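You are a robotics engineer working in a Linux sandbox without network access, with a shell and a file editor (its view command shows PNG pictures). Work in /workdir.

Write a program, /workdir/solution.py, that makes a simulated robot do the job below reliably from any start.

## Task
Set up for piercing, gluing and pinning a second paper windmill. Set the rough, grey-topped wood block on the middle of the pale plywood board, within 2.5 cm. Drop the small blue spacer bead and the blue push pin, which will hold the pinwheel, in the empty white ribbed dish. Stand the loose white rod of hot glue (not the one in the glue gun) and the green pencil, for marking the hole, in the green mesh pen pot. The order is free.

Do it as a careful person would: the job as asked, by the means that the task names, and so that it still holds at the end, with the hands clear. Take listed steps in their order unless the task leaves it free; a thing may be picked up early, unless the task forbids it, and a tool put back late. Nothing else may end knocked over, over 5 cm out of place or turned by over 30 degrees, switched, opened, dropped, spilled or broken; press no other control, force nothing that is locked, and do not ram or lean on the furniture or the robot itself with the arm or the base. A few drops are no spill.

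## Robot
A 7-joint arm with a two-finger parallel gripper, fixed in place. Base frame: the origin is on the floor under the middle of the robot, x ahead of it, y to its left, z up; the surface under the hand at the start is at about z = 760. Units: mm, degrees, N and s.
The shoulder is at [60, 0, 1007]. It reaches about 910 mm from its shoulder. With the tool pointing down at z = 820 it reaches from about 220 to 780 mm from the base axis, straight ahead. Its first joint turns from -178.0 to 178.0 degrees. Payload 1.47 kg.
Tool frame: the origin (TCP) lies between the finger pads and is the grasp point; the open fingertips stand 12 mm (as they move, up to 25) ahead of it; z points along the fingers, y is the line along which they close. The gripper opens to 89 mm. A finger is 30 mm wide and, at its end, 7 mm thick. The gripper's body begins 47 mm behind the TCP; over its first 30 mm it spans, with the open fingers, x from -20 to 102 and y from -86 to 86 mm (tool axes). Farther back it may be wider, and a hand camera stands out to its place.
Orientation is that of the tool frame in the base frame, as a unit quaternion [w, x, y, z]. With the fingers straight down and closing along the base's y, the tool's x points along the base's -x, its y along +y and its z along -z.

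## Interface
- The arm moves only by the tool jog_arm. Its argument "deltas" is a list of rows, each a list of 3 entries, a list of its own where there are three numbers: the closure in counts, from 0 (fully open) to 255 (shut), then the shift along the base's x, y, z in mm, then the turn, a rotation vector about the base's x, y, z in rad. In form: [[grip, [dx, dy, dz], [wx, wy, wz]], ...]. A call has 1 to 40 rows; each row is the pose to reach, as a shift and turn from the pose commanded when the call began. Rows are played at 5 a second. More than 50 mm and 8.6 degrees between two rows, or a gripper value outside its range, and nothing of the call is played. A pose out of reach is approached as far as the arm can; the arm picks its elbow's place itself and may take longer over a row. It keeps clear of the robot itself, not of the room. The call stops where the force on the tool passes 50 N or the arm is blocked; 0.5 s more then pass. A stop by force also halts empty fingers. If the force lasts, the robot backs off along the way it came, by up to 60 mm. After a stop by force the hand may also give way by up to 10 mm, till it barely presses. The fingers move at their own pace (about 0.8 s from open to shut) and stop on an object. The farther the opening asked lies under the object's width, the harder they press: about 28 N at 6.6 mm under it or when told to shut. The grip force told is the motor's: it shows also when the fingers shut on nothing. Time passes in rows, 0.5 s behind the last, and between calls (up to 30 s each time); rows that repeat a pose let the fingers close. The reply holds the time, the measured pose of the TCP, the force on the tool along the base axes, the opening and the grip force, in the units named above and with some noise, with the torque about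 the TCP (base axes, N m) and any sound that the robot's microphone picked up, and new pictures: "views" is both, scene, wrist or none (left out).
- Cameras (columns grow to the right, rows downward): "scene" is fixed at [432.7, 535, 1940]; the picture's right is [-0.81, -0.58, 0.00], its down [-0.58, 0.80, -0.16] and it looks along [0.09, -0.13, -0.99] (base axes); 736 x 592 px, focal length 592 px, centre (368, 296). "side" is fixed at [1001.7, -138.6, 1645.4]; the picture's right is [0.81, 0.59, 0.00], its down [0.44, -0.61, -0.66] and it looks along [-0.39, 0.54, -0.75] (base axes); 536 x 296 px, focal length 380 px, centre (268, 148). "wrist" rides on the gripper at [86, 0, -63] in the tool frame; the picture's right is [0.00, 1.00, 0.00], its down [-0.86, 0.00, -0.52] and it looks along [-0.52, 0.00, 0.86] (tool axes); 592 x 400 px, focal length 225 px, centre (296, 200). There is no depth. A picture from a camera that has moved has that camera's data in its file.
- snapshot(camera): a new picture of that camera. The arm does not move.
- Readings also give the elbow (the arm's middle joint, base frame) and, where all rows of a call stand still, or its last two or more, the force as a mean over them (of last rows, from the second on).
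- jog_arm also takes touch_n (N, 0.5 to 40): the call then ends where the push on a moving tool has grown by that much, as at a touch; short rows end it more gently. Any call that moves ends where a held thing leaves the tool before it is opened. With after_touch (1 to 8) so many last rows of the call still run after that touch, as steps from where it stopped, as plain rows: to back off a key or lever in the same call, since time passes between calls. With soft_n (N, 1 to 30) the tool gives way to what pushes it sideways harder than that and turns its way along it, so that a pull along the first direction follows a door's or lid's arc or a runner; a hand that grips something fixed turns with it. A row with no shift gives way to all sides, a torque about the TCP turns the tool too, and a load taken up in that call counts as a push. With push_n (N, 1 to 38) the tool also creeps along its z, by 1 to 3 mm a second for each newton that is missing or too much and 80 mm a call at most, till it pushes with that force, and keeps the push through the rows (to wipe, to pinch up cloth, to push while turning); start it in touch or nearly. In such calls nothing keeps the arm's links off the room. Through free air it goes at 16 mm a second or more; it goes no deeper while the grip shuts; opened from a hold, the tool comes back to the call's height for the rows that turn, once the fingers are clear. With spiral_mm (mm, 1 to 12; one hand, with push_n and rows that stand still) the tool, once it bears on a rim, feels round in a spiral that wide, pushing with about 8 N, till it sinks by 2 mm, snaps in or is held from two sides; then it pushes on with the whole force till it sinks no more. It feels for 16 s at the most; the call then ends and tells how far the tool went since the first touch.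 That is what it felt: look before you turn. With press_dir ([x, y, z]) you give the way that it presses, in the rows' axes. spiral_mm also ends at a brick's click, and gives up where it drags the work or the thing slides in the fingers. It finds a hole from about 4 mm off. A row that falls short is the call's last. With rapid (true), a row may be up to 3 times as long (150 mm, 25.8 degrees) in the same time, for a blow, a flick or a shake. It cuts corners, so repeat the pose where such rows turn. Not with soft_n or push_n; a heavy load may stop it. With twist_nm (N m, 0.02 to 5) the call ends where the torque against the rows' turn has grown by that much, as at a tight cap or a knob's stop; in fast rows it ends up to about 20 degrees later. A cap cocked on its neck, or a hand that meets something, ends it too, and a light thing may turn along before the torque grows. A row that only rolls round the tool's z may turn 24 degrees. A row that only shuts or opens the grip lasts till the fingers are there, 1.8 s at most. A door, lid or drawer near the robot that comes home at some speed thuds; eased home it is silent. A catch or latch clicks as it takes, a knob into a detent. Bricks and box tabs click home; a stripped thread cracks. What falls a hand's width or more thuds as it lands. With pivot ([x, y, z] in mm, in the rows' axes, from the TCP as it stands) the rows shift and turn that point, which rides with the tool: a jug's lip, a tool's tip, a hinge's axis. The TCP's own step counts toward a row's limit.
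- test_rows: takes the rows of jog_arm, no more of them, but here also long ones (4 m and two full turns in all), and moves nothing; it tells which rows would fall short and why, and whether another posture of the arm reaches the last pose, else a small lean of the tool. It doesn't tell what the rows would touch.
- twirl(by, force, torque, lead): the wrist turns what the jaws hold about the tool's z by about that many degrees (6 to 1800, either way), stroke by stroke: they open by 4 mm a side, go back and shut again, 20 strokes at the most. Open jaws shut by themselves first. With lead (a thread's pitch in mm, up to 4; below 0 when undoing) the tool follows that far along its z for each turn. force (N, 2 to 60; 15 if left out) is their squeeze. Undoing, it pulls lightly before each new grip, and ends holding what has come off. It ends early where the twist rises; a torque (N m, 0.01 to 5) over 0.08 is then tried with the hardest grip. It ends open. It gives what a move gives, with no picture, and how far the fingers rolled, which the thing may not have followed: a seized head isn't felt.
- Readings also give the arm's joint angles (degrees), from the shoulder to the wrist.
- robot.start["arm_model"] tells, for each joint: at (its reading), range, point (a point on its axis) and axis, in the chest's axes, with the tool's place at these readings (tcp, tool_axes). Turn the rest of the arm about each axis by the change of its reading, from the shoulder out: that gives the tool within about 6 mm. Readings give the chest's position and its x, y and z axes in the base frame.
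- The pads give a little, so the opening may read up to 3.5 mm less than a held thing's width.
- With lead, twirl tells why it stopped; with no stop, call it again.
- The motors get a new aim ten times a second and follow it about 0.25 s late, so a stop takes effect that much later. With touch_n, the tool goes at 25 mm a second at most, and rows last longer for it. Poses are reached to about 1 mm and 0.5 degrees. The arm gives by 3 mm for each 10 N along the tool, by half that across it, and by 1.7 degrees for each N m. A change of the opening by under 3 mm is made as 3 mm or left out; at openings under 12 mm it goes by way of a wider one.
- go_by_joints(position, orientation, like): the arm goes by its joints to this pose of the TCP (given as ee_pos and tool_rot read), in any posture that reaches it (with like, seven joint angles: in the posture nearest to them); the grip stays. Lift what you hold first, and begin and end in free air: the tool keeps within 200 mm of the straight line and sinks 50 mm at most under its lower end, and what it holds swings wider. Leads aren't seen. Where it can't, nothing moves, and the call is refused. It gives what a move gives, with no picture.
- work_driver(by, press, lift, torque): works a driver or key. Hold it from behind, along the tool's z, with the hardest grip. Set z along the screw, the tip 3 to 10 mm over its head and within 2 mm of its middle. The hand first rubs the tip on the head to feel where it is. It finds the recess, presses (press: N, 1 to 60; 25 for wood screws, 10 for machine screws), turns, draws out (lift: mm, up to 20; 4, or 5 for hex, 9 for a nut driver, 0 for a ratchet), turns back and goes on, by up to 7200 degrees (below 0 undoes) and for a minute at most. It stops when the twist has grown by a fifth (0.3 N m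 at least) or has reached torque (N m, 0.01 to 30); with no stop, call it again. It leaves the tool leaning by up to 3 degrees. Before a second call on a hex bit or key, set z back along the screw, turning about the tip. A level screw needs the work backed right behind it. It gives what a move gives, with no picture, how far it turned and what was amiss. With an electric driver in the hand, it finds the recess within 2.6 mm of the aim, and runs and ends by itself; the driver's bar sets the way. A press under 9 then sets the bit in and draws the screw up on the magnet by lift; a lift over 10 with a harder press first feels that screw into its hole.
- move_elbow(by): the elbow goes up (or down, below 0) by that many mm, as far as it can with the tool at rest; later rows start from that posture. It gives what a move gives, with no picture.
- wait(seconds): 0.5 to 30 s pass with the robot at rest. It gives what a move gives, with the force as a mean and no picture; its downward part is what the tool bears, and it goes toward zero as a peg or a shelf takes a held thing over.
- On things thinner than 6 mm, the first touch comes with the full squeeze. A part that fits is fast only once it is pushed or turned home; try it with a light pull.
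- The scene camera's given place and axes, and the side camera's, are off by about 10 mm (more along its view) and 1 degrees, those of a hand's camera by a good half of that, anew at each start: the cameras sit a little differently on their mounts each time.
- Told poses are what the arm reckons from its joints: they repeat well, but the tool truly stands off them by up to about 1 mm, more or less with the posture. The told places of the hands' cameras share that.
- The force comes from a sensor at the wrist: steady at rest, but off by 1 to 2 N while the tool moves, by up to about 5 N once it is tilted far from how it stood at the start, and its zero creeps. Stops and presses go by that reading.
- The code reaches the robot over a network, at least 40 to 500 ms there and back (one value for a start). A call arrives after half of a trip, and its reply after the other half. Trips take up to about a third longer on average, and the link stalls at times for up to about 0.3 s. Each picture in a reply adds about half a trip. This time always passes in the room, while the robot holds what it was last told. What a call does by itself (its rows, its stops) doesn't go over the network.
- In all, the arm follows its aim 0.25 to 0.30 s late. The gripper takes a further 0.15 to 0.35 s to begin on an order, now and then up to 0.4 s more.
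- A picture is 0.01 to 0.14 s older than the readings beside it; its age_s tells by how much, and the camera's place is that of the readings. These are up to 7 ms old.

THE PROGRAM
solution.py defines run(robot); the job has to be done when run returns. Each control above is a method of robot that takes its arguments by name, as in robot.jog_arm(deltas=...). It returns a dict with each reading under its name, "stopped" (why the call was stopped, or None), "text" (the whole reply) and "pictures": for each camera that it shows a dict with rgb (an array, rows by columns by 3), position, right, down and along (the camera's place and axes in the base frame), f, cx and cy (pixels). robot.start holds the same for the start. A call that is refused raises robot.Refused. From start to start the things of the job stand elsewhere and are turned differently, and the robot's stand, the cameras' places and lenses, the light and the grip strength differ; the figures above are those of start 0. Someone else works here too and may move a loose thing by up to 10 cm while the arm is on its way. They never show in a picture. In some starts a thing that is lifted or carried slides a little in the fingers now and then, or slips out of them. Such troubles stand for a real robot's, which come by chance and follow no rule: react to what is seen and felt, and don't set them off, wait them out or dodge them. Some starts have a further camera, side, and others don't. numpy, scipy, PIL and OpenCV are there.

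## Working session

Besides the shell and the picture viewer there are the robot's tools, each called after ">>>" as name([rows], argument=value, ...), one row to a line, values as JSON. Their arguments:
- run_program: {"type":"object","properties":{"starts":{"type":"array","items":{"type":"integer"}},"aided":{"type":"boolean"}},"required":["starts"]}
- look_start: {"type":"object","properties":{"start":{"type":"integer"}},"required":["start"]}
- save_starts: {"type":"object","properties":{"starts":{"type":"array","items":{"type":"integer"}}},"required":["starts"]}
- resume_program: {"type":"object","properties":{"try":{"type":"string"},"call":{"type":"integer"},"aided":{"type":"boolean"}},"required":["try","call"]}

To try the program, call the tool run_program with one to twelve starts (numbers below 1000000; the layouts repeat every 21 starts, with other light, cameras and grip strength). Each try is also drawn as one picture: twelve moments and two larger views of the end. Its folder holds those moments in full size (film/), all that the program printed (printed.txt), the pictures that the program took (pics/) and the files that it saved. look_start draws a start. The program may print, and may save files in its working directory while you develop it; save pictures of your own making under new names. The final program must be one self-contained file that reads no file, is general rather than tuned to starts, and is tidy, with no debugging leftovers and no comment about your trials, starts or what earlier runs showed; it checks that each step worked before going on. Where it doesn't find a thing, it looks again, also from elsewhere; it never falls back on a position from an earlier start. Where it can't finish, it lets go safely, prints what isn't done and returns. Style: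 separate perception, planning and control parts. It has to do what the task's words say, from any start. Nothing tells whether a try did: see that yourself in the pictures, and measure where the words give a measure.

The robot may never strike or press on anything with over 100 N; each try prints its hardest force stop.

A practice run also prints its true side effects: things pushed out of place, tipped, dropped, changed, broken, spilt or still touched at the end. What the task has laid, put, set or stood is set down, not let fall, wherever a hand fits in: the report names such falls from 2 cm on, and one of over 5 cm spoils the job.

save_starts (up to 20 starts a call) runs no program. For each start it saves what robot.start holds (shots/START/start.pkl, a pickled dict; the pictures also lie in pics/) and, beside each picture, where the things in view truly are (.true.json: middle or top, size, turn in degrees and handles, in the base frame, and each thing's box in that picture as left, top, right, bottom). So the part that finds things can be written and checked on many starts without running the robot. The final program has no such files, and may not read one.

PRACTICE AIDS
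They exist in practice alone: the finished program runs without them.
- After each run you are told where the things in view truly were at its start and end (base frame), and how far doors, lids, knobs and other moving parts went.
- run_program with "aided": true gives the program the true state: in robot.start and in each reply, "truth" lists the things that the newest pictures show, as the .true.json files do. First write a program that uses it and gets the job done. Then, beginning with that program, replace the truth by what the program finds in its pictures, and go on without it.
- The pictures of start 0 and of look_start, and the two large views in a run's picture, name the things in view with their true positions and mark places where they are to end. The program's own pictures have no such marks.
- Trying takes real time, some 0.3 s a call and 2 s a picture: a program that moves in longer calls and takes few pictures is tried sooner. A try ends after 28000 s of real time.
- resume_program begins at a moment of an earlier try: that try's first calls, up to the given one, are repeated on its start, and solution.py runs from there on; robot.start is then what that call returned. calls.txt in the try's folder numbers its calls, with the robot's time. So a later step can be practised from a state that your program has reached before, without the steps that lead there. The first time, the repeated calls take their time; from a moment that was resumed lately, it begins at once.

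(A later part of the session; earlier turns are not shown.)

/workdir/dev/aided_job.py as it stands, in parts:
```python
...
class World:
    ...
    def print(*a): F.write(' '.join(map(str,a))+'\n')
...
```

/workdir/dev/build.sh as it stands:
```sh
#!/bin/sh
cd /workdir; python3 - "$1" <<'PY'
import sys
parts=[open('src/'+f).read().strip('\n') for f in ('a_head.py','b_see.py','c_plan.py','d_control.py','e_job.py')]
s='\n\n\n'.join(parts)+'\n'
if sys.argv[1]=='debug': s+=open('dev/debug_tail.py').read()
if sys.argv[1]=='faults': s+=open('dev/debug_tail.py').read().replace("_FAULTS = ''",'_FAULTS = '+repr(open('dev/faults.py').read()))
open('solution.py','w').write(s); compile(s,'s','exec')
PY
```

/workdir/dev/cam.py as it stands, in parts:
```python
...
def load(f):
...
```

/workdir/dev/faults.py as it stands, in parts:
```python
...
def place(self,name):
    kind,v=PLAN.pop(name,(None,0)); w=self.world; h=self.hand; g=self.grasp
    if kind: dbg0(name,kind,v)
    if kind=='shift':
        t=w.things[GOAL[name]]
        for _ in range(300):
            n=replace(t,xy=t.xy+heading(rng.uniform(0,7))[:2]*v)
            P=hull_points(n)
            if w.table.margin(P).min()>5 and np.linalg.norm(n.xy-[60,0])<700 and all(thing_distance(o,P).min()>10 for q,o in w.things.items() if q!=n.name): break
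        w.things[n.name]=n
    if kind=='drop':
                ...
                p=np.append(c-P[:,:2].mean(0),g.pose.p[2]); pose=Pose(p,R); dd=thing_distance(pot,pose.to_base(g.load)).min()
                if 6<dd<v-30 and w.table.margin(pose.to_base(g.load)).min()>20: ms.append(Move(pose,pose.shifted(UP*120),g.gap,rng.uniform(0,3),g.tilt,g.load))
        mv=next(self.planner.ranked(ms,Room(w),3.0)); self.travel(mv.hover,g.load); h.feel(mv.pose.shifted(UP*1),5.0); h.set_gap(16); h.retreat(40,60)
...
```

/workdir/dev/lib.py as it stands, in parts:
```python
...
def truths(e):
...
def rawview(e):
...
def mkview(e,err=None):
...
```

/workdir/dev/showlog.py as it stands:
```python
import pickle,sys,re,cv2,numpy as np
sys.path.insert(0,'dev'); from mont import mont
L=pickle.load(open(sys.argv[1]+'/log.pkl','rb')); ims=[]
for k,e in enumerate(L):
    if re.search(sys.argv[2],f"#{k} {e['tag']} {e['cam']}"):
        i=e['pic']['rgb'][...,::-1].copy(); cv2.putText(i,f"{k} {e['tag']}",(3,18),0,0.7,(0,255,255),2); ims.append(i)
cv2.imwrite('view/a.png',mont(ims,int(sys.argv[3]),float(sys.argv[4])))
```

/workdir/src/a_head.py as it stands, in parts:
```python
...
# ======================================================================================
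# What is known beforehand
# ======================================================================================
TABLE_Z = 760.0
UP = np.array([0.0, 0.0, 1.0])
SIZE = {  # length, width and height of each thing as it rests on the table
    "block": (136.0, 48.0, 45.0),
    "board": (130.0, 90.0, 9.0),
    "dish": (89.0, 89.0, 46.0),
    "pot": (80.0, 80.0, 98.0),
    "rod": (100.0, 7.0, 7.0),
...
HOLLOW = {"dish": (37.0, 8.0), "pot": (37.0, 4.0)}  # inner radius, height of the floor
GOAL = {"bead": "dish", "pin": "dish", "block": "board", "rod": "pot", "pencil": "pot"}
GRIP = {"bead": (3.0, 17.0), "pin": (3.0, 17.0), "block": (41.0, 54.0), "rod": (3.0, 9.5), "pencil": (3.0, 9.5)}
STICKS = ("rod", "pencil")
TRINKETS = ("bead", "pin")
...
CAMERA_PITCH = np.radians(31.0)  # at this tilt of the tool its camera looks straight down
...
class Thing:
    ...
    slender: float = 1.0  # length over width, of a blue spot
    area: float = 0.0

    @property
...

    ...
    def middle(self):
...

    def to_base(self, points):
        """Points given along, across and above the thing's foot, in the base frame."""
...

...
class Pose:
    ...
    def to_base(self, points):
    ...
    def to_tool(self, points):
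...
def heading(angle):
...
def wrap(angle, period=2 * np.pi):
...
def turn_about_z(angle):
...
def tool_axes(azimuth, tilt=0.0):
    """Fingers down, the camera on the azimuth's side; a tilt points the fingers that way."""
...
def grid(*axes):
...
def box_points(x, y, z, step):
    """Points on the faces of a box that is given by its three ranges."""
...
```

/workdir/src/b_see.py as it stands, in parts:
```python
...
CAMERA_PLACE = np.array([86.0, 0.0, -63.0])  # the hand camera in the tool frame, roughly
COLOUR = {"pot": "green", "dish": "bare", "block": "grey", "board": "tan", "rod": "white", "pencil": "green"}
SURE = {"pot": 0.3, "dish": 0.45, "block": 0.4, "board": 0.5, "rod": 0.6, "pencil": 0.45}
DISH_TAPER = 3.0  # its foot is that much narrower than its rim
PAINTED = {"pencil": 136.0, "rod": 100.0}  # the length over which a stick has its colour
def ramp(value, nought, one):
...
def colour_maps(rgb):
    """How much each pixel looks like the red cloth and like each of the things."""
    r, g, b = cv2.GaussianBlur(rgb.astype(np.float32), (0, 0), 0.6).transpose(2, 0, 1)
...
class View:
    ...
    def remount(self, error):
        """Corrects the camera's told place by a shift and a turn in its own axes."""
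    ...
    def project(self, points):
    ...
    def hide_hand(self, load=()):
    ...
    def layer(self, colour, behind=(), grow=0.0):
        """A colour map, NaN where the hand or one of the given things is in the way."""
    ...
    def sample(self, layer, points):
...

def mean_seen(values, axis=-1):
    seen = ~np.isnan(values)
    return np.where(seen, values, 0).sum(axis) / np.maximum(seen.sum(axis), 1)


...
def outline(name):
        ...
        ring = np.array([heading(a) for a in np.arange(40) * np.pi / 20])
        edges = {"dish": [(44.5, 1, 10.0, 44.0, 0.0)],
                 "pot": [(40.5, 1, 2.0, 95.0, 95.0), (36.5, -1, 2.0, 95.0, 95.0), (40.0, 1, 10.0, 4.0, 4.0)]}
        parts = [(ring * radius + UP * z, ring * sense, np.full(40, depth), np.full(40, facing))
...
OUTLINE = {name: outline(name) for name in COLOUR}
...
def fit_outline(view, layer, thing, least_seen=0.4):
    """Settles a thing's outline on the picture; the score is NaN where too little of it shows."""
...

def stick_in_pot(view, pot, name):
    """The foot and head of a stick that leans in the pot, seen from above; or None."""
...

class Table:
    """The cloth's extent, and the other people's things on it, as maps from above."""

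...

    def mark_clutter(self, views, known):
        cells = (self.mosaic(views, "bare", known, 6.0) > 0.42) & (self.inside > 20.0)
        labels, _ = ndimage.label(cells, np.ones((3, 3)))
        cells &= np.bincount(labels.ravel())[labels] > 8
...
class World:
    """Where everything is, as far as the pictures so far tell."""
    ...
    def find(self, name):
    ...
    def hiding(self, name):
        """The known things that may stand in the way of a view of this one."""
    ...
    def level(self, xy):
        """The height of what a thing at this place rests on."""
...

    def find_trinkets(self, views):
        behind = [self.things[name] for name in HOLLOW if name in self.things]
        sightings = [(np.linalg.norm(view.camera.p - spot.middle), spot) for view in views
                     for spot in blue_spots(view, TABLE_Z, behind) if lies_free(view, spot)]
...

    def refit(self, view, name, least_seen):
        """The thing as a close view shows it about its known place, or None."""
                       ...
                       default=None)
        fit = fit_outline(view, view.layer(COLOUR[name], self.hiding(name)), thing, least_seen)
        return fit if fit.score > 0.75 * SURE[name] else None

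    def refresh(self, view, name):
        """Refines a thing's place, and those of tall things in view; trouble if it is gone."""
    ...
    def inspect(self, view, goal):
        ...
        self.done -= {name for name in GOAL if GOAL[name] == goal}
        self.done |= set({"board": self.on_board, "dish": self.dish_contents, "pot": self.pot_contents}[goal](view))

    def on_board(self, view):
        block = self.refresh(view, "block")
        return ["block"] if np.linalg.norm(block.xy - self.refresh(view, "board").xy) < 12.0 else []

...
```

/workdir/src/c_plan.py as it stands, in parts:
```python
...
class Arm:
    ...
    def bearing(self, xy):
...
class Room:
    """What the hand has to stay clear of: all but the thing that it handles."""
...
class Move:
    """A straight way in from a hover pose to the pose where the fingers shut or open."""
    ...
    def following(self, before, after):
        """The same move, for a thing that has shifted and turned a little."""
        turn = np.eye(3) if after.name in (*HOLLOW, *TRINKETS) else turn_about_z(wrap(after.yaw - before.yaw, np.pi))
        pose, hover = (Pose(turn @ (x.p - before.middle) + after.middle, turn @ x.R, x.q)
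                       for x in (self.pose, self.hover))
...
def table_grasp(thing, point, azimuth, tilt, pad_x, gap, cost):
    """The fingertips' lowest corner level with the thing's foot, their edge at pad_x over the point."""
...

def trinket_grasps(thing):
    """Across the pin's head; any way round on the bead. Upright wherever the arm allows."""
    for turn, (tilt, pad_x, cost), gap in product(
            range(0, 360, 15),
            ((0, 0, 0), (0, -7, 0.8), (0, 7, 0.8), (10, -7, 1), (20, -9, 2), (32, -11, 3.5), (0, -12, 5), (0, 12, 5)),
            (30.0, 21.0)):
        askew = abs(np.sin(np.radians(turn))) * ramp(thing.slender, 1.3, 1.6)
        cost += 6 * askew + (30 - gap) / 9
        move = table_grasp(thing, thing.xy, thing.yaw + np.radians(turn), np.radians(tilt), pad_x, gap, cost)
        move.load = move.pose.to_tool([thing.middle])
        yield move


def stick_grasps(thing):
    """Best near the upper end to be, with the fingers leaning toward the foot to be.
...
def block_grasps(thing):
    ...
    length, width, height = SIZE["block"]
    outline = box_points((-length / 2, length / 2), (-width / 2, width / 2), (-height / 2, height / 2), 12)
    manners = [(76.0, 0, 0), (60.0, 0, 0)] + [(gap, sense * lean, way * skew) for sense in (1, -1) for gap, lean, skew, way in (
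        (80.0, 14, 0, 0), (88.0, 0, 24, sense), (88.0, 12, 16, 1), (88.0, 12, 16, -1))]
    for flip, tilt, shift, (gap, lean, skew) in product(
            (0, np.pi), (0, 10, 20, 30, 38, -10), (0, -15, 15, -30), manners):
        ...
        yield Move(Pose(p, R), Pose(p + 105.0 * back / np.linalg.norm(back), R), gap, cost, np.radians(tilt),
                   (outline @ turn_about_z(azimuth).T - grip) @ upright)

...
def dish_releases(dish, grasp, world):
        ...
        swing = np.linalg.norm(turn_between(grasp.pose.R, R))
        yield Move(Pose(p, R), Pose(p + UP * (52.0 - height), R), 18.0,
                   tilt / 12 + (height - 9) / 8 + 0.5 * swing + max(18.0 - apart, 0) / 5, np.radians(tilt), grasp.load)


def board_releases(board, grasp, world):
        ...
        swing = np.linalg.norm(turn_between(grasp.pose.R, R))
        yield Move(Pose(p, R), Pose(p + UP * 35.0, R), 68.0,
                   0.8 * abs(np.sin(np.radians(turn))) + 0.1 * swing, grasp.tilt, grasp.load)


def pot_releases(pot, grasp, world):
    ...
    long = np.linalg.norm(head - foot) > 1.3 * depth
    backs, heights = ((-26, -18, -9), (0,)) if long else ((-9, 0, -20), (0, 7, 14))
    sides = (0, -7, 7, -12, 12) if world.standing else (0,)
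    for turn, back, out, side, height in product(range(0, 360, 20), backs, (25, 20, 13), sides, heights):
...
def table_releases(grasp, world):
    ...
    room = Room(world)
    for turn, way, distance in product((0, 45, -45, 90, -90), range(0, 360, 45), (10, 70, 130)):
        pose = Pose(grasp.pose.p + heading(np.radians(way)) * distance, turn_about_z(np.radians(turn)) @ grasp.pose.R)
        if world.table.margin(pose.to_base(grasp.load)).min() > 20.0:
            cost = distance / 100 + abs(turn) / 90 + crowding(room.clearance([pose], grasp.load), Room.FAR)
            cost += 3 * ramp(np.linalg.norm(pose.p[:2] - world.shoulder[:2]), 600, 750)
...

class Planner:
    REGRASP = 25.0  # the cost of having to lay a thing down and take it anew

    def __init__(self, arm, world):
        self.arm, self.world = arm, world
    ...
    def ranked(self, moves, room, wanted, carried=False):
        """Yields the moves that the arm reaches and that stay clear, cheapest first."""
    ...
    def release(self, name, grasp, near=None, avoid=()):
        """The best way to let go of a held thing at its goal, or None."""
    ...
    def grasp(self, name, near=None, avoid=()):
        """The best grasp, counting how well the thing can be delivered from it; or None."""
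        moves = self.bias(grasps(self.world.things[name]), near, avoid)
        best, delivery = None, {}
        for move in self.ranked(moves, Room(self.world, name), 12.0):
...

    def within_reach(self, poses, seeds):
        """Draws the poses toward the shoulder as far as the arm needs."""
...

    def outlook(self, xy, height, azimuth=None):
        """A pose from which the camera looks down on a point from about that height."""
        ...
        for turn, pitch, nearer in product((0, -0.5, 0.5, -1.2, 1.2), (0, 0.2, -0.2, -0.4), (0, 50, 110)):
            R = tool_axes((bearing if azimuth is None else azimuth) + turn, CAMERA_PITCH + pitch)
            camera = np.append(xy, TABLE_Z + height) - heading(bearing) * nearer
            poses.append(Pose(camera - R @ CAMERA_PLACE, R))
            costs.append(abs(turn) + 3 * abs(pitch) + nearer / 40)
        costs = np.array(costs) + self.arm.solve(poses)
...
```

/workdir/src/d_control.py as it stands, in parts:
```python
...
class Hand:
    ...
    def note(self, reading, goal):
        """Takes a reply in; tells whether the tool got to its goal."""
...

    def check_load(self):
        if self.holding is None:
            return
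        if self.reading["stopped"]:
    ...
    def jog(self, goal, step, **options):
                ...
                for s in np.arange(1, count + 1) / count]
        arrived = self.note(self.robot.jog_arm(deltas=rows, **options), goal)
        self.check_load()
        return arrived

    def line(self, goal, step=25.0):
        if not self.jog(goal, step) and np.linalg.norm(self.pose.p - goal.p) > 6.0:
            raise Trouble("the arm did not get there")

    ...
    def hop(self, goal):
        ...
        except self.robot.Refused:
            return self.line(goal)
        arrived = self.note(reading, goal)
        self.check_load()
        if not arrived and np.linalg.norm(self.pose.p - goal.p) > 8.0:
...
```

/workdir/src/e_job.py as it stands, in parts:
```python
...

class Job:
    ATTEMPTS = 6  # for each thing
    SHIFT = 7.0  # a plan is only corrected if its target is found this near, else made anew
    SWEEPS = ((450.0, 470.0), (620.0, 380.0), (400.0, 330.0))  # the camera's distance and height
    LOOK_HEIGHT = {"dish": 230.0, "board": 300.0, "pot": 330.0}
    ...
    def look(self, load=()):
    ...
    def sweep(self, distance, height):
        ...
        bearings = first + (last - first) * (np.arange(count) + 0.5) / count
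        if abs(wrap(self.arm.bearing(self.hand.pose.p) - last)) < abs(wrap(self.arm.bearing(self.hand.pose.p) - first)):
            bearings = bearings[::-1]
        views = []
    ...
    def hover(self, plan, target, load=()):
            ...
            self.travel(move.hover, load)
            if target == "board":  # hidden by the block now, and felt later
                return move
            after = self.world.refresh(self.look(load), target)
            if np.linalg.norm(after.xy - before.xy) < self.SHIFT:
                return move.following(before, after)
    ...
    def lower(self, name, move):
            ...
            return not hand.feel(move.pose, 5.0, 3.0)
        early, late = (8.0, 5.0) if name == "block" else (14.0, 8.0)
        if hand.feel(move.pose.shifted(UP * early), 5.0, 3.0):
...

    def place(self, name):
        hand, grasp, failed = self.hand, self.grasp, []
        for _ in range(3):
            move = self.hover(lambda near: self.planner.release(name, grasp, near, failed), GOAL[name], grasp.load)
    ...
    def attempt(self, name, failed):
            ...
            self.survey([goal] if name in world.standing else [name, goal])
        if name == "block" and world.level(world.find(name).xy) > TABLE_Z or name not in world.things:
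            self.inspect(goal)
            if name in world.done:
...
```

View /workdir/runs/012_start30/film.png

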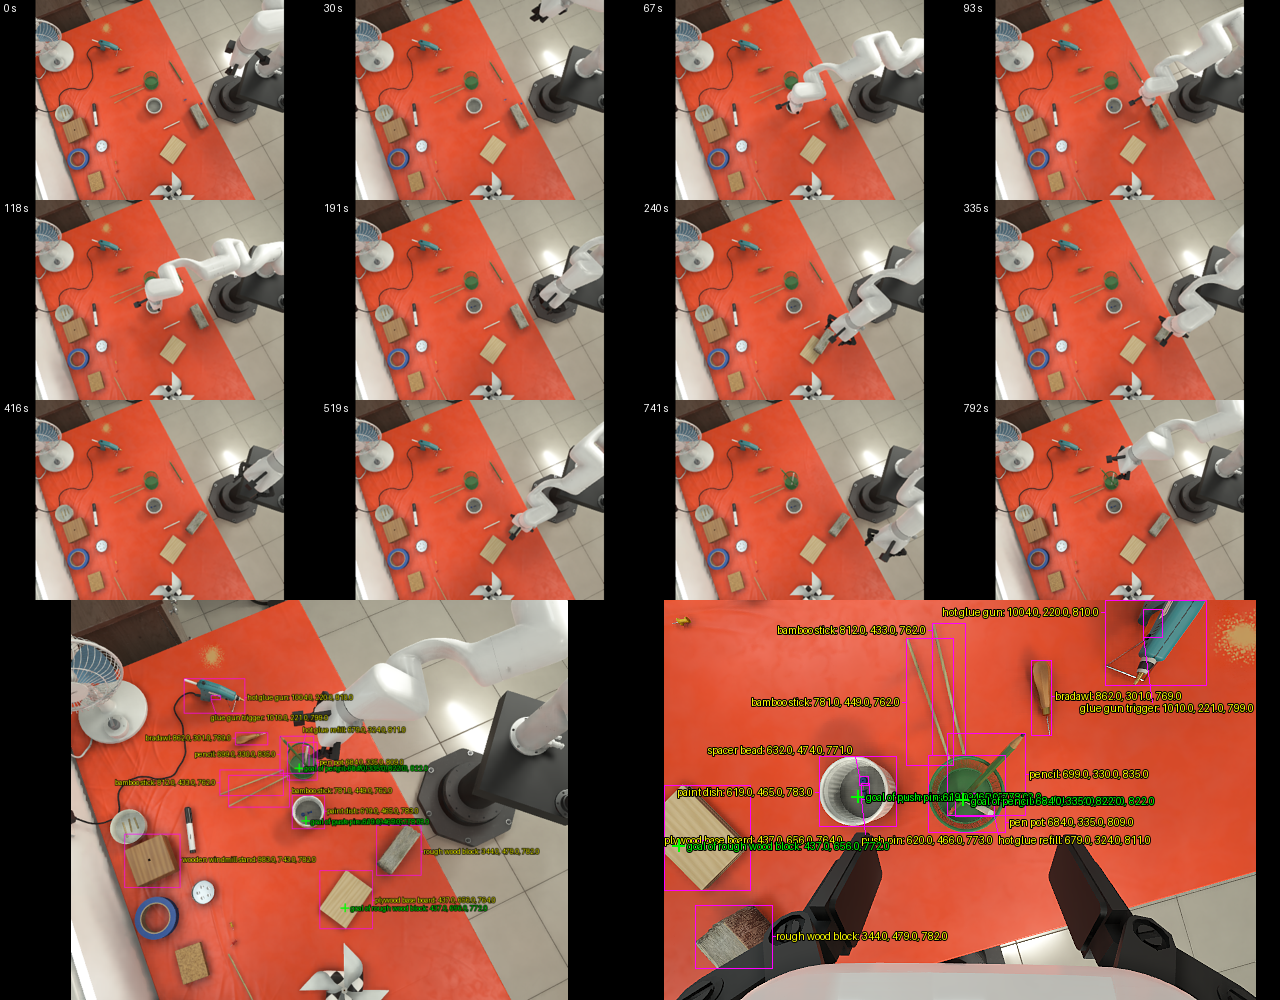

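```bash
cd /workdir; grep -B6 -A3 "pot is not" runs/012_start28/dbg.txt | cut -c1-150; python3 - <<'E'
import pickle
L=pickle.load(open('runs/012_start28/log.pkl','rb'))
print([(k,e['tag']) for k,e in enumerate(L) if 'place' in e['tag']])
E
python3 dev/showlog.py runs/012_start28 'place hover (pencil|rod)|#20 |#49 ' 2 1.0
```

```text
 354.8   refresh#38 pencil:0.95/1.0/5
 354.8   hover pencil [728.5, 239.8, 785.1] az 143 tilt 0 gap 18.0 cost 9.3
 359.9   refresh#39 pencil:0.96/0.8/3
 364.4   STOP stopped in row 6: the force on the tool changed by as much as was aske [729.7, 238.0, 785.1]
 368.4   picked gap 6.7 z 785.5
 375.4   inhand pencil [-2.4, -0.2, -0.0] tilt 63 gap 6.7
 375.4 PRINT pencil: the pot is not where it was
 385.8   STOP stopped in row 11: the force on the tool changed by as much as was ask [600.1, 238.4, 784.9]
 398.6   MOVED pencil [640.0, 344.0, 958.0] [563.0, 267.0, 764.0] tilt 18
 404.9 survey#43 3 pot:0.70/1.0/4 dish:1.00/1.0/3 block:0.79/1.0/1 pencil:0.82/1.0/6 board:0.98/0.6/4 4s
[(11, 'place place hover bead'), (15, 'place place hover pin'), (40, 'place place hover pencil'), (46, 'place place hover pencil')]
```

View /workdir/view/a.png

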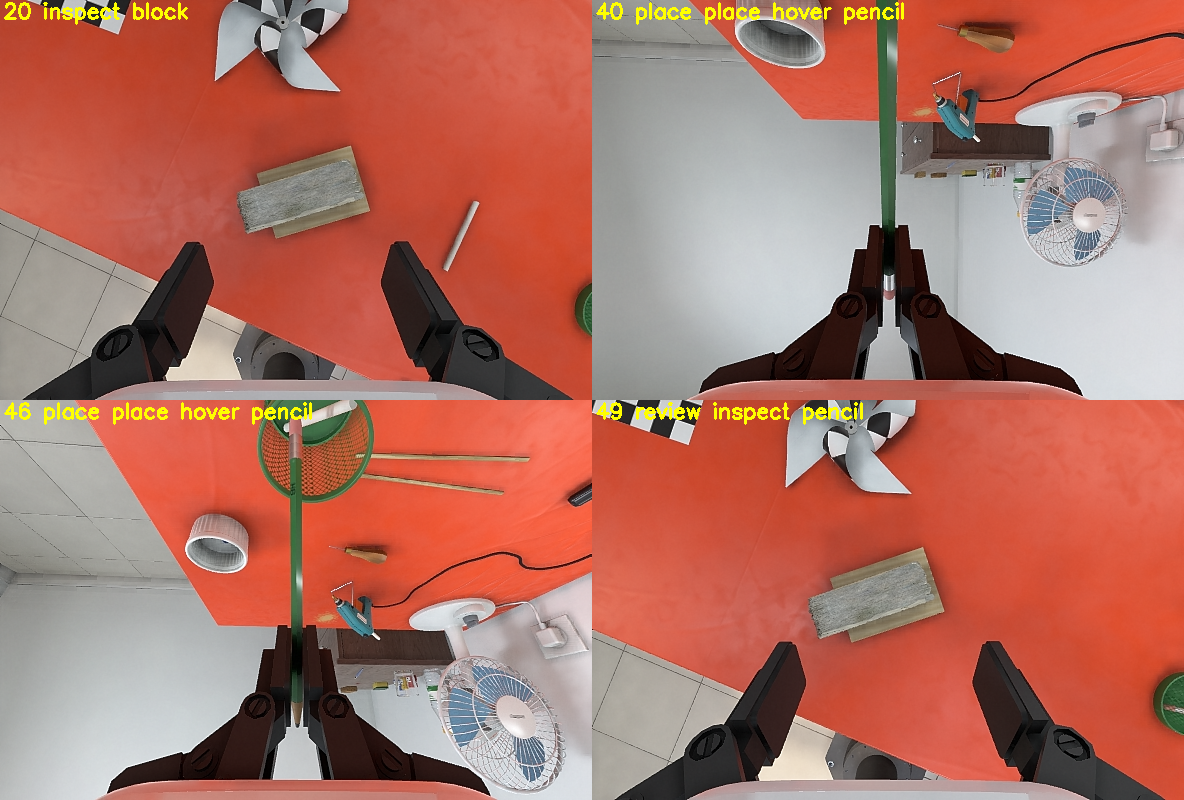

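```bash
cd /workdir; python3 - <<'E'
p='src/c_plan.py'; s=open(p).read()
a=s.index('        best, delivery = None, {}'); b=s.index('    def within_reach')
s=s[:a]+'''        best, releases = None, {}
        for move in self.ranked(moves, Room(self.world, name), 12.0):
            easiest = min((release.cost for release in releases.values() if release), default=1.0)
            if best and move.cost + easiest - 1.0 > best.cost:
                break
            hold = 0 if name in TRINKETS else (round(move.tilt, 2), *np.round(move.load.mean(0) / 4))
            if hold not in releases:
                releases[hold] = self.release(name, move)
            cost = move.cost + (releases[hold].cost if releases[hold] else self.REGRASP)
            if not best or cost < best.cost:
                best = replace(move, cost=cost)
        return best

'''+s[b:]
open(p,'w').write(s)

p='src/b_see.py'; s=open(p).read()
s=s.replace('''        fit = fit_outline(view, view.layer(COLOUR[name], self.hiding(name)), thing, least_seen)
        return fit if''','''        layer = view.layer(COLOUR[name], self.hiding(name))
        fit = fit_outline(view, layer, fit_outline(view, layer, thing), least_seen)
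        return fit if''')
s=s.replace('''    def refit(self, view''','''    def in_view(self, view, name):
        """Whether enough of a thing's known place shows in a picture to judge it by."""
        rim = self.find(name).to_base(OUTLINE[name][0])
        return np.isfinite(view.sample(view.layer(COLOUR[name]), rim)).mean() > 0.2

    def refit(self, view''')
open(p,'w').write(s)

p='src/e_job.py'; s=open(p).read()
s=s.replace('''            if target == "board":  # hidden by the block now, and felt later
                return move
            after = self.world.refresh(self.look(load), target)
''','''            view = self.look(load)
            if len(load) and (target == "board" or not self.world.in_view(view, target)):
                return move  # the load is felt into place, and seen there afterwards
            after = self.world.refresh(view, target)
''')
open(p,'w').write(s)
E
cat > dev/case3.py <<'E'
import sys; sys.path.insert(0,'dev')
from lib import *
# refits at hovers and inspections, over logs
for run in sys.argv[1:]:
  for f in sorted(glob.glob(f'runs/{run}*/log.pkl')):
    L=pickle.load(open(f,'rb')); out=[]
    for k,e in enumerate(L):
        n=e['tag'].split()[-1]
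        W=pickle.loads(e['world']); w=World(np.array([60.,0,1007]),None); w.things={n:Thing(**d) for n,d in W['things'].items()}
        T=truths(e)
        if 'place hover' in e['tag'] and n in STICKS:
            v=rawview(e); v.remount(e['mount']); v.hide_hand()
            rim=w.things['pot'].to_base(OUTLINE['pot'][0]); sh=np.isfinite(v.sample(v.layer('green'),rim)).mean()
            r=w.refit(v,'pot',0.1); out.append(f"pot#{k} {sh:.2f} "+(f"{r.score:.2f}/{np.linalg.norm(r.xy-T['pot'].xy) if 'pot' in T else -1:.0f}" if r else 'None'))
        if 'inspect' in e['tag'] and 'block' in T and 'board' in w.things and 'block' in w.things and np.linalg.norm(rawview(e).camera.p[:2]-w.things['board'].xy)<130 and n=='block':
            v=mkview(e,e['mount'])
            try: w.on_board(v); out.append(f"board#{k} {np.linalg.norm(w.things['block'].xy-w.things['board'].xy):.0f} true {np.linalg.norm(T['block'].xy-T['board'].xy):.0f}")
            except Trouble as t: out.append(f'board#{k} {t}')
    print(f[5:-8],*out,sep=' | ')
E
python3 dev/case3.py 011 012
```

```text
011_start13 | board#15 4 true 4 | pot#18 0.82 0.41/0 | pot#22 0.73 0.62/1
011_start19 | board#24 4 true 4 | pot#27 0.82 0.53/1
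011_start2 | board#15 7 true 8 | pot#18 0.82 0.49/2 | pot#22 0.70 0.61/2
011_start21 | board#15 2 true 4 | pot#18 0.77 0.52/1 | pot#19 0.78 0.54/2 | pot#23 0.66 0.67/2
011_start23 | board#14 2 true 2 | pot#17 0.84 0.54/1 | pot#21 0.86 0.60/2
011_start3 | board#15 3 true 3 | pot#18 0.83 0.53/2 | pot#22 0.80 0.66/2
011_start6 | board#15 5 true 5 | pot#18 0.82 0.52/1 | pot#22 0.81 0.54/0
011_start8 | board#16 4 true 3 | pot#19 0.80 0.54/1 | pot#23 0.67 0.70/2
012_start25 | board#22 the board is not where it was | board#27 46 true 45 | board#30 1 true 1 | pot#33 0.83 None | pot#40 1.00 0.64/3 | pot#44 0.86 0.60/3
012_start26 | board#25 3 true 3 | pot#28 0.82 0.54/2 | pot#42 0.82 0.66/1
012_start27 | board#42 45 true 46 | board#45 2 true 3 | pot#54 1.00 0.63/2 | pot#58 0.74 0.63/2
012_start28 | board#20 19 true 20 | pot#40 0.00 None | pot#46 0.67 0.65/1 | board#57 3 true 4 | board#59 3 true 4
012_start29 | board#20 4 true 4 | pot#29 1.00 0.65/1 | pot#46 0.76 0.72/1
012_start30
```

```bash
cd /workdir; python3 - <<'E'
def edit(p,*pairs):
    s=open(p).read()
    for a,b in pairs:
        assert s.count(a)==1,(p,a,s.count(a))
        s=s.replace(a,b)
    open(p,'w').write(s)
def between(p,a,b,new):
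    s=open(p).read(); i=s.index(a); j=s.index(b,i); open(p,'w').write(s[:i]+new+s[j:])

edit('src/a_head.py',
('''GRIP = {"bead": (3.0, 17.0), "pin": (3.0, 17.0), "block": (41.0, 54.0), "rod": (3.0, 9.5), "pencil": (3.0, 9.5)}
''','''GRIP = {  # the least and the most opening at which the fingers hold each thing properly
    "bead": (3.0, 17.0),
    "pin": (3.0, 17.0),
    "block": (41.0, 54.0),
    "rod": (3.0, 9.5),
    "pencil": (3.0, 9.5),
}
'''),
('''    area: float = 0.0
''','''    area: float = 0.0  # of a blue spot
'''),
('''# What is known beforehand''','''# What is known beforehand, and geometry that all parts share'''))

between('src/b_see.py','def stick_in_pot','class Table','''def leaning_sticks(pot, name):
    """Feet and directions of the ways a stick can lean from the pot's floor to its wall."""
    inner, floor = HOLLOW["pot"]
    length, width, _ = SIZE[name]
    free, depth = inner - width / 2, SIZE["pot"][2] - floor
    spots = np.arange(-33.0, 34, 3)
    x, y, way = grid(spots, spots, np.radians(np.arange(0, 360, 4))).T
    run = np.column_stack([free * np.cos(way) - x, free * np.sin(way) - y])
    span = np.linalg.norm(run, axis=1)
    stable = ((np.hypot(x, y) < free + 1) & (span > (12 if name == "rod" else 45))
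              & (np.abs(x * np.sin(way) - y * np.cos(way)) < 22))
    axis = np.column_stack([run, np.minimum(np.sqrt(length ** 2 - span ** 2), depth)])[stable]
    foot = np.column_stack([x, y, np.full(len(x), floor + 2.0)])[stable] + np.append(pot.xy, pot.base)
    return foot, axis / np.linalg.norm(axis, axis=1, keepdims=True)


def stick_in_pot(view, pot, name):
    """The foot and head of a stick that leans in the pot, seen from above; or None."""
    foot, axis = leaning_sticks(pot, name)
    length = SIZE[name][0]
    if name == "rod":
        stations = np.linspace(5.0, length - 3, 12)
    else:  # the green pencil only stands out above the green pot
        stations = np.linspace((pot.top - foot[:, 2]) / axis[:, 2] + 14, (length + PAINTED[name]) / 2, 12).T
    spine = foot[:, None] + stations[..., None] * axis[:, None]
    aside = np.cross(axis[:, None], spine - view.camera.p)
    aside *= 7.0 / np.linalg.norm(aside, axis=-1, keepdims=True)
    layer = view.layer(COLOUR[name])
    on, left, right = (view.sample(layer, spine + step) for step in (0, aside, -aside))
    contrast = np.nan_to_num(on - (left + right) / 2 - 0.25 * np.abs(left - right)).mean(1)
    shown = np.linalg.norm(view.project(spine[:, -1]) - view.project(spine[:, 0]), axis=1)
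    k = np.argmax((contrast - 0.3) * (shown + 5.0))
    return (foot[k], foot[k] + length * axis[k]) if contrast[k] > 0.4 and shown[k] > 8.0 else None


''')
edit('src/b_see.py',
('''"""The cloth's extent, and the other people's things on it, as maps from above."""''','''"""The cloth's extent, and the clutter that is not part of the job, as maps from above."""'''),
('''    def mark_clutter(self, views, known):
''','''    def mark_clutter(self, views, known):
        """Takes whatever covers the cloth, but for the known things, as clutter."""
'''),
('''def mean_seen(values, axis=-1):
    seen = ~np.isnan(values)
    return np.where(seen, values, 0).sum(axis) / np.maximum(seen.sum(axis), 1)
''','''def mean_seen(values):
    seen = ~np.isnan(values)
    return np.where(seen, values, 0).sum(-1) / np.maximum(seen.sum(-1), 1)
'''),
('''        edges = {"dish": [(44.5, 1, 10.0, 44.0, 0.0)],
''','''        edges = {"dish": [(44.5, 1, 10.0, 44.0, 0.0)],  # radius, outward or inward, depth, the two heights
'''),
('''    def refit(self, view, name, least_seen):''','''    def refit(self, view, name, least_seen):'''),
('''    def find_trinkets(self, views):
''','''    def find_trinkets(self, views):
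        """Takes the free blue spots for the trinkets, the more slender one for the pin."""
'''),
('''    def on_board(self, view):
''','''    def on_board(self, view):
        """The block counts if it is well within the 25 mm asked of the board's middle."""
'''),
('''        self.done |= set({"board": self.on_board, "dish": self.dish_contents, "pot": self.pot_contents}[goal](view))
''','''        contents = {"board": self.on_board, "dish": self.dish_contents, "pot": self.pot_contents}[goal]
        self.done |= set(contents(view))
'''),
('''COLOUR = {"pot": "green", "dish": "bare", "block": "grey", "board": "tan", "rod": "white", "pencil": "green"}
SURE = {"pot": 0.3, "dish": 0.45, "block": 0.4, "board": 0.5, "rod": 0.6, "pencil": 0.45}
''','''COLOUR = {  # the map in which each thing stands out; a thing may hide those listed after it
    "pot": "green", "dish": "bare", "block": "grey", "board": "tan", "rod": "white", "pencil": "green"}
SURE = {  # the least score at which an outline is taken for the thing
    "pot": 0.3, "dish": 0.45, "block": 0.4, "board": 0.5, "rod": 0.6, "pencil": 0.45}
'''),
('''    """How much each pixel looks like the red cloth and like each of the things."""''','''    """How much each pixel has the things' colours; "bare" is anything but the red cloth."""'''))
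s=open('src/b_see.py').read().replace('"bare"','"not cloth"').replace('''; "not cloth" is anything but the red cloth.''',''', or any but that of the red cloth.''')
open('src/b_see.py','w').write(s)

between('src/c_plan.py','def trinket_grasps','def stick_grasps','''def trinket_grasps(thing):
    """Across the pin's head; any way round on the bead. Upright wherever the arm allows."""
    manners = ((0, 0, 0), (0, -7, 0.8), (0, 7, 0.8), (10, -7, 1), (20, -9, 2), (32, -11, 3.5),
               (0, -12, 5), (0, 12, 5))  # tilt, place on the pads, cost
    for turn, (tilt, pad_x, cost), gap in product(np.radians(range(0, 360, 15)), manners, (30.0, 21.0)):
        cost += 6 * abs(np.sin(turn)) * ramp(thing.slender, 1.3, 1.6) + (30 - gap) / 9
        move = table_grasp(thing, thing.xy, thing.yaw + turn, np.radians(tilt), pad_x, gap, cost)
        move.load = move.pose.to_tool([thing.middle])
        yield move


''')
edit('src/c_plan.py',
('''    manners = [(76.0, 0, 0), (60.0, 0, 0)] + [(gap, sense * lean, way * skew) for sense in (1, -1) for gap, lean, skew, way in (
        (80.0, 14, 0, 0), (88.0, 0, 24, sense), (88.0, 12, 16, 1), (88.0, 12, 16, -1))]
''','''    manners = ((76.0, 0, 0), (60.0, 0, 0), (80.0, 14, 0), (80.0, -14, 0), (88.0, 0, 24), (88.0, 0, -24),
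               *product([88.0], (12, -12), (16, -16)))  # opening, lean to the side, skew
'''),
('''    outline = box_points((-length / 2''','''    faces = box_points((-length / 2'''),
('''(outline @ turn_about_z(azimuth).T - grip)''','''(faces @ turn_about_z(azimuth).T - grip)'''),
('''        turn = np.eye(3) if after.name in (*HOLLOW, *TRINKETS) else turn_about_z(wrap(after.yaw - before.yaw, np.pi))
''','''        turn = turn_about_z(wrap(after.yaw - before.yaw, np.pi) if after.name in ("block", *STICKS) else 0.0)
'''),
('''    backs, heights = ((-26, -18, -9), (0,)) if long else ((-9, 0, -20), (0, 7, 14))
''','''    backs, heights = ((-26, -18, -9), (0,)) if long else ((-9, 0, -20), (0, 7, 14))  # of the foot
'''),
('''        yield Move(Pose(p, R), Pose(p + UP * (52.0 - height), R), 18.0,
                   tilt / 12 + (height - 9) / 8 + 0.5 * swing + max(18.0 - apart, 0) / 5, np.radians(tilt), grasp.load)
''','''        cost = tilt / 12 + (height - 9) / 8 + 0.5 * swing + max(18.0 - apart, 0) / 5
        yield Move(Pose(p, R), Pose(p + UP * (52.0 - height), R), 18.0, cost, np.radians(tilt), grasp.load)
'''),
('''        yield Move(Pose(p, R), Pose(p + UP * 35.0, R), 68.0,
                   0.8 * abs(np.sin(np.radians(turn))) + 0.1 * swing, grasp.tilt, grasp.load)
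''','''        cost = 0.8 * abs(np.sin(np.radians(turn))) + 0.1 * swing
        yield Move(Pose(p, R), Pose(p + UP * 35.0, R), 68.0, cost, grasp.tilt, grasp.load)
'''),
('''    for turn, way, distance in product((0, 45, -45, 90, -90), range(0, 360, 45), (10, 70, 130)):
        pose = Pose(grasp.pose.p + heading(np.radians(way)) * distance, turn_about_z(np.radians(turn)) @ grasp.pose.R)
''','''    for turn, way, distance in product(np.radians(range(-90, 91, 45)), np.radians(range(0, 360, 45)), (10, 70, 130)):
        pose = Pose(grasp.pose.p + heading(way) * distance, turn_about_z(turn) @ grasp.pose.R)
'''),
('''abs(turn) / 90 + crowding''','''0.6 * abs(turn) + crowding'''),
('''    def outlook(self, xy, height, azimuth=None):''','''    def outlook(self, xy, height):'''),
('''tool_axes((bearing if azimuth is None else azimuth) + turn, CAMERA_PITCH + pitch)''','''tool_axes(bearing + turn, CAMERA_PITCH + pitch)'''),
('''class Planner:
''','''class Planner:
    """Picks among the moves, and finds the ways between them."""

'''),
('''            costs.append(abs(turn) + 3 * abs(pitch) + nearer / 40)''','''            costs.append(abs(turn) + 3 * abs(pitch) + nearer / 40)'''))

edit('src/d_control.py',
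('''        arrived = self.note(self.robot.jog_arm(deltas=rows, **options), goal)
        self.check_load()
''','''        try:
            arrived = self.note(self.robot.jog_arm(deltas=rows, **options), goal)
        except self.robot.Refused:
            return False
        self.check_load()
'''),
('''    def check_load(self):
''','''    def check_load(self):
        """Trouble if the fingers have closed on where the held thing was."""
'''),
('''    def line(self, goal, step=25.0):
''','''    def line(self, goal, step=25.0):
        """A straight move through free air."""
'''),
('''            return self.line(goal)
''','''            self.line(goal)
            return
'''))

edit('src/e_job.py',
('''class Job:
''','''class Job:
    """Leads through the steps, and through their repeats where one fails."""

'''),
('''        if abs(wrap(self.arm.bearing(self.hand.pose.p) - last)) < abs(wrap(self.arm.bearing(self.hand.pose.p) - first)):
''','''        if wrap(self.arm.bearing(self.hand.pose.p) - bearings.mean()) > 0:
'''),
('''early, late = (8.0, 5.0) if name == "block" else (14.0, 8.0)''','''early, late = (16.0, 5.0) if name == "block" else (14.0, 8.0)'''),
('''        if name == "block" and world.level(world.find(name).xy) > TABLE_Z or name not in world.things:
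''','''        if name not in world.things or (name == "block" and world.things[name].base > TABLE_Z):
'''),
('''    def place(self, name):
''','''    def place(self, name):
        """Lets the held thing go at its goal; comes from another side where it meets something."""
'''))
E
cat > dev/faults_plan.txt <<'E'
E
python3 - <<'E'
s=open('/workdir/dev/faults.py').read()
a=s.index(' 25:{'); b=s.index('}.get(N')
s=s[:a]+''' 30:{'rod':('beside',42),'block':('shift',70)},
 31:{'rod':('beside',40),'pin':('drop',0.5),'pencil':('drop',0.7),'block':('drop',0.7)},
 32:{'rod':('drop',0.7),'pencil':('beside',40),'bead':('drop',0.9),'block':('shift',32)},
 33:{'rod':('beside',40),'pencil':('shift',35),'block':('drop',0.9),'pin':('drop',0.9)},
 34:{'rod':('drop',0.5),'pencil':('drop',0.5),'block':('shift',55)},
 35:{'rod':('drop',0.75),'pencil':('drop',0.9),'bead':('shift',100)},
'''+s[b:]
s=s.replace("if 6<dd<v-30","if 6<dd<v-22")
open('/workdir/dev/faults.py','w').write(s)
E
dev/build.sh final; awk 'length>120{print FILENAME": "FNR": "length}' solution.py; python3 -m pyflakes solution.py 2>&1 | head; python3 dev/case3.py 012_start28; dev/build.sh faults
```

```text
python3.13: No module named pyflakes
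012_start28 | board#20 19 true 20 | pot#40 0.00 None | pot#46 0.67 0.65/1 | board#57 3 true 4 | board#59 3 true 4
```

>>> run_program(starts=[30,31,32,33,34,35], aided=true)

```text
start 30: the program ran to its end; ended at 460 s after 232 calls; force stops 0; side effects: none; picture: runs/013_start30/film.png
truly, at the start (base frame, mm): rough wood block middle [359.0, 436.0, 782.0], turned -45.0 degrees; plywood base board middle [437.0, 656.0, 764.0], turned -106.0 degrees; spacer bead middle [365.0, 353.0, 763.0], turned -138.0 degrees; paint dish middle [619.0, 465.0, 783.0], turned -130.0 degrees; hot glue refill middle [488.0, 531.0, 763.0], turned -45.0 degrees; pen pot middle [684.0, 335.0, 809.0], turned 136.0 degrees; wooden windmill stand middle [983.0, 743.0, 782.0], turned -45.0 degrees; pencil middle [566.0, 219.0, 764.0], turned -40.0 degrees
truly, at the end (base frame, mm): rough wood block middle [437.0, 654.0, 791.0], turned -107.0 degrees; plywood base board middle [437.0, 656.0, 764.0], turned -106.0 degrees; spacer bead middle [629.0, 472.0, 771.0], turned -142.0 degrees; paint dish middle [619.0, 465.0, 783.0], turned -130.0 degrees; push pin middle [623.0, 465.0, 774.0], turned -52.0 degrees; hot glue refill middle [693.0, 325.0, 811.0], turned 40.0 degrees; pen pot middle [684.0, 335.0, 809.0], turned 136.0 degrees; wooden windmill stand middle [983.0, 743.0, 782.0], turned -45.0 degrees; pencil middle [699.0, 330.0, 836.0], turned -15.0 degrees; bamboo stick middle [781.0, 449.0, 762.0], turned 48.0 degrees; bamboo stick middle [812.0, 433.0, 762.0], turned 42.0 degrees; bradawl middle [862.0, 301.0, 769.0], turned 133.0 degrees; hot glue gun middle [1004.0, 220.0, 810.0], turned -173.0 degrees; glue gun trigger middle [1010.0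, 221.0, 799.0], slid to -0.0 (shut 0.0, open 12.0)
truly, parts that move: chequered pinwheel hub turns from 0 (shut) to 360 (open) degrees: 0 at the start, 0 to 0 on the way, 0 at the end; glue gun trigger slides from 0 (shut) to 12 (open) mm: -0 at the start, -0 to -0 on the way, -0 at the end
block: it is not seen at its place (board)
rod: (fault) laid beside the pot
Done: block on the board, bead and pin in the dish, rod and pencil in the pot.

start 31: the program ran to its end; ended at 514 s after 313 calls; force stops 0; side effects: none; picture: runs/013_start31/film.png
truly, at the start (base frame, mm): rough wood block middle [171.0, 741.0, 782.0], turned -45.0 degrees; plywood base board middle [452.0, 620.0, 764.0], turned 57.0 degrees; spacer bead middle [318.0, 600.0, 763.0], turned 76.0 degrees; paint dish middle [602.0, 363.0, 783.0], turned 118.0 degrees; push pin middle [430.0, 331.0, 764.0], turned -45.0 degrees; hot glue refill middle [452.0, 495.0, 763.0], turned -45.0 degrees; pen pot middle [743.0, 38.0, 809.0], turned 51.0 degrees; wooden windmill stand middle [947.0, 707.0, 782.0], turned -45.0 degrees; pencil middle [549.0, 118.0, 764.0], turned -69.0 degrees
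truly, at the end (base frame, mm): rough wood block middle [454.0, 622.0, 791.0], turned -122.0 degrees; plywood base board middle [453.0, 619.0, 764.0], turned 58.0 degrees; spacer bead middle [603.0, 372.0, 771.0], turned 84.0 degrees; paint dish middle [602.0, 363.0, 783.0], turned 118.0 degrees; push pin middle [598.0, 362.0, 780.0], turned -97.0 degrees; hot glue refill middle [740.0, 39.0, 803.0], turned -157.0 degrees; pen pot middle [743.0, 38.0, 809.0], turned 51.0 degrees; wooden windmill stand middle [947.0, 707.0, 782.0], turned -45.0 degrees; pencil middle [755.0, 51.0, 837.0], turned 73.0 degrees; bradawl middle [827.0, 266.0, 769.0], turned 133.0 degrees; hot glue gun middle [968.0, 185.0, 810.0], turned -173.0 degrees; glue gun trigger middle [975.0, 186.0, 799.0], slid to -0.0 (shut 0.0, open 12.0); bamboo stick middle [776.0, 398.0, 762.0], turned 42.0 degrees; bamboo stick middle [746.0, 414.0, 762.0], turned 48.0 degrees
truly, parts that move: chequered pinwheel hub turns from 0 (shut) to 360 (open) degrees: 0 at the start, 0 to 0 on the way, 0 at the end; glue gun trigger slides from 0 (shut) to 12 (open) mm: -0 at the start, -0 to -0 on the way, -0 at the end; glue gun switch slides from 0 (shut) to 8 (open) mm: 0 at the start, 0 to 0 on the way, 0 at the end
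pin: (fault) dropped
block: (fault) dropped
rod: (fault) laid beside the pot
rod: no clear way there
pencil: (fault) dropped
Done: block on the board, bead and pin in the dish, rod and pencil in the pot.

start 32: the program ran to its end; ended at 916 s after 429 calls; force stops 0; side effects: refill on the floor; picture: runs/013_start32/film.png
truly, at the start (base frame, mm): rough wood block middle [118.0, 671.0, 782.0], turned -45.0 degrees; plywood base board middle [377.0, 612.0, 764.0], turned -101.0 degrees; paint dish middle [592.0, 277.0, 783.0], turned -38.0 degrees; hot glue refill middle [488.0, 531.0, 763.0], turned -45.0 degrees; pen pot middle [658.0, 113.0, 809.0], turned 17.0 degrees; wooden windmill stand middle [983.0, 743.0, 782.0], turned -45.0 degrees; pencil middle [623.0, 586.0, 764.0], turned -131.0 degrees
truly, at the end (base frame, mm): rough wood block middle [373.0, 611.0, 791.0], turned -102.0 degrees; plywood base board middle [376.0, 612.0, 764.0], turned -101.0 degrees; spacer bead middle [597.0, 299.0, 771.0], turned -44.0 degrees; paint dish middle [592.0, 277.0, 783.0], turned -38.0 degrees; push pin middle [596.0, 283.0, 773.0], turned -52.0 degrees; hot glue refill middle [237.0, 1364.0, 4.0], turned -2.0 degrees; pen pot middle [658.0, 113.0, 809.0], turned 17.0 degrees; wooden windmill stand middle [983.0, 743.0, 782.0], turned -45.0 degrees; pencil middle [652.0, 127.0, 836.0], turned 119.0 degrees; bradawl middle [862.0, 301.0, 769.0], turned 133.0 degrees; bamboo stick middle [781.0, 449.0, 762.0], turned 48.0 degrees; bamboo stick middle [812.0, 433.0, 762.0], turned 42.0 degrees; hot glue gun middle [1004.0, 220.0, 810.0], turned -173.0 degrees
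truly, parts that move: chequered pinwheel hub turns from 0 (shut) to 360 (open) degrees: 0 at the start, 0 to 0 on the way, 0 at the end
bead: (fault) dropped
block: it is not seen at its place (board)
rod: (fault) dropped
rod: the rod was not found
rod: the rod was not found
rod: the rod was not found
rod: the rod was not found
rod: the rod was not found
pencil: (fault) laid beside the pot
Not done: the rod was not seen at its place (pot).

start 33: the program ran to its end; ended at 493 s after 304 calls; force stops 0; side effects: none; picture: runs/013_start33/film.png
truly, at the start (base frame, mm): rough wood block middle [288.0, 547.0, 782.0], turned -45.0 degrees; plywood base board middle [212.0, 414.0, 764.0], turned -67.0 degrees; paint dish middle [561.0, 428.0, 783.0], turned 27.0 degrees; hot glue refill middle [417.0, 460.0, 763.0], turned -45.0 degrees; pen pot middle [644.0, 35.0, 809.0], turned 54.0 degrees; wooden windmill stand middle [905.0, 700.0, 782.0], turned 45.0 degrees; pencil middle [550.0, 242.0, 764.0], turned -54.0 degrees
truly, at the end (base frame, mm): rough wood block middle [213.0, 413.0, 791.0], turned -67.0 degrees; plywood base board middle [212.0, 415.0, 764.0], turned -67.0 degrees; paint dish middle [561.0, 428.0, 783.0], turned 27.0 degrees; hot glue refill middle [637.0, 25.0, 811.0], turned -39.0 degrees; pen pot middle [644.0, 35.0, 809.0], turned 54.0 degrees; wooden windmill stand middle [905.0, 700.0, 782.0], turned 45.0 degrees; pencil middle [644.0, 19.0, 836.0], turned -96.0 degrees; bradawl middle [791.0, 230.0, 769.0], turned 133.0 degrees; hot glue gun middle [933.0, 149.0, 810.0], turned -173.0 degrees; glue gun trigger middle [940.0, 150.0, 799.0], slid to -0.0 (shut 0.0, open 12.0); bamboo stick middle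 [741.0, 362.0, 762.0], turned 42.0 degrees; bamboo stick middle [711.0, 378.0, 762.0], turned 48.0 degrees
truly, parts that move: chequered pinwheel hub turns from 0 (shut) to 360 (open) degrees: 0 at the start, 0 to 0 on the way, 0 at the end; glue gun trigger slides from 0 (shut) to 12 (open) mm: -0 at the start, -0 to -0 on the way, -0 at the end
pin: (fault) dropped
block: (fault) dropped
rod: (fault) laid beside the pot
pencil: the pot is not where it was
Done: block on the board, bead and pin in the dish, rod and pencil in the pot.

start 34: the program ran to its end; ended at 432 s after 257 calls; force stops 0; side effects: none; picture: runs/013_start34/film.png
truly, at the start (base frame, mm): rough wood block middle [288.0, 435.0, 782.0], turned -45.0 degrees; plywood base board middle [366.0, 610.0, 764.0], turned -126.0 degrees; spacer bead middle [360.0, 228.0, 763.0], turned -5.0 degrees; paint dish middle [436.0, 194.0, 783.0], turned 41.0 degrees; hot glue refill middle [417.0, 460.0, 763.0], turned -45.0 degrees; pen pot middle [548.0, 81.0, 809.0], turned -53.0 degrees; wooden windmill stand middle [943.0, 723.0, 782.0], turned -145.0 degrees; pencil middle [602.0, 132.0, 764.0], turned 130.0 degrees
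truly, at the end (base frame, mm): rough wood block middle [365.0, 611.0, 791.0], turned -126.0 degrees; plywood base board middle [366.0, 610.0, 764.0], turned -126.0 degrees; spacer bead middle [444.0, 196.0, 771.0], turned -22.0 degrees; paint dish middle [436.0, 194.0, 783.0], turned 41.0 degrees; push pin middle [434.0, 197.0, 773.0], turned -42.0 degrees; hot glue refill middle [537.0, 80.0, 810.0], turned -144.0 degrees; pen pot middle [548.0, 81.0, 809.0], turned -53.0 degrees; wooden windmill stand middle [943.0, 723.0, 782.0], turned -145.0 degrees; pencil middle [553.0, 65.0, 836.0], turned -100.0 degrees; bradawl middle [791.0, 230.0, 769.0], turned 133.0 degrees; bamboo stick middle [711.0, 378.0, 762.0], turned 48.0 degrees; bamboo stick middle [741.0, 362.0, 762.0], turned 42.0 degrees
truly, parts that move: chequered pinwheel hub turns from 0 (shut) to 360 (open) degrees: 0 at the start, 0 to 0 on the way, 0 at the end; glue gun switch slides from 0 (shut) to 8 (open) mm: 0 at the start, 0 to 0 on the way, 0 at the end; glue gun trigger slides from 0 (shut) to 12 (open) mm: -0 at the start, -0 to -0 on the way, -0 at the end
block: it is not seen at its place (board)
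rod: (fault) dropped
pencil: (fault) dropped
Done: block on the board, bead and pin in the dish, rod and pencil in the pot.

start 35: the program ran to its end; ended at 733 s after 403 calls; force stops 0; side effects: refill on the floor; picture: runs/013_start35/film.png
truly, at the start (base frame, mm): rough wood block middle [154.0, 614.0, 782.0], turned -45.0 degrees; plywood base board middle [219.0, 386.0, 764.0], turned 138.0 degrees; paint dish middle [501.0, 243.0, 783.0], turned 120.0 degrees; hot glue refill middle [417.0, 460.0, 763.0], turned -45.0 degrees; pen pot middle [586.0, 80.0, 809.0], turned -51.0 degrees; wooden windmill stand middle [912.0, 672.0, 782.0], turned -45.0 degrees; pencil middle [532.0, 393.0, 764.0], turned -31.0 degrees
truly, at the end (base frame, mm): rough wood block middle [222.0, 389.0, 791.0], turned -42.0 degrees; plywood base board middle [219.0, 386.0, 764.0], turned 138.0 degrees; spacer bead middle [504.0, 252.0, 771.0], turned -52.0 degrees; paint dish middle [501.0, 243.0, 783.0], turned 120.0 degrees; push pin middle [499.0, 242.0, 773.0], turned -55.0 degrees; hot glue refill middle [-92.0, -817.0, 4.0], turned 152.0 degrees; pen pot middle [586.0, 80.0, 809.0], turned -51.0 degrees; wooden windmill stand middle [912.0, 672.0, 782.0], turned -45.0 degrees; pencil middle [570.0, 84.0, 835.0], turned -32.0 degrees; bradawl middle [791.0, 230.0, 769.0], turned 133.0 degrees; bamboo stick middle [710.0, 379.0, 762.0], turned 48.0 degrees; bamboo stick middle [741.0, 362.0, 762.0], turned 42.0 degrees; hot glue gun middle [933.0, 150.0, 810.0], turned -173.0 degrees
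truly, parts that move: chequered pinwheel hub turns from 0 (shut) to 360 (open) degrees: 0 at the start, 0 to 0 on the way, 0 at the end; glue gun switch slides from 0 (shut) to 8 (open) mm: 0 at the start, 0 to 0 on the way, 0 at the end; glue gun trigger slides from 0 (shut) to 12 (open) mm: -0 at the start, -0 to -0 on the way, -0 at the end
bead: the dish is not where it was
rod: (fault) dropped
rod: the rod was not found
rod: the rod was not found
rod: the rod was not found
rod: the rod was not found
rod: the rod was not found
pencil: (fault) dropped
Not done: the rod was not seen at its place (pot).
```

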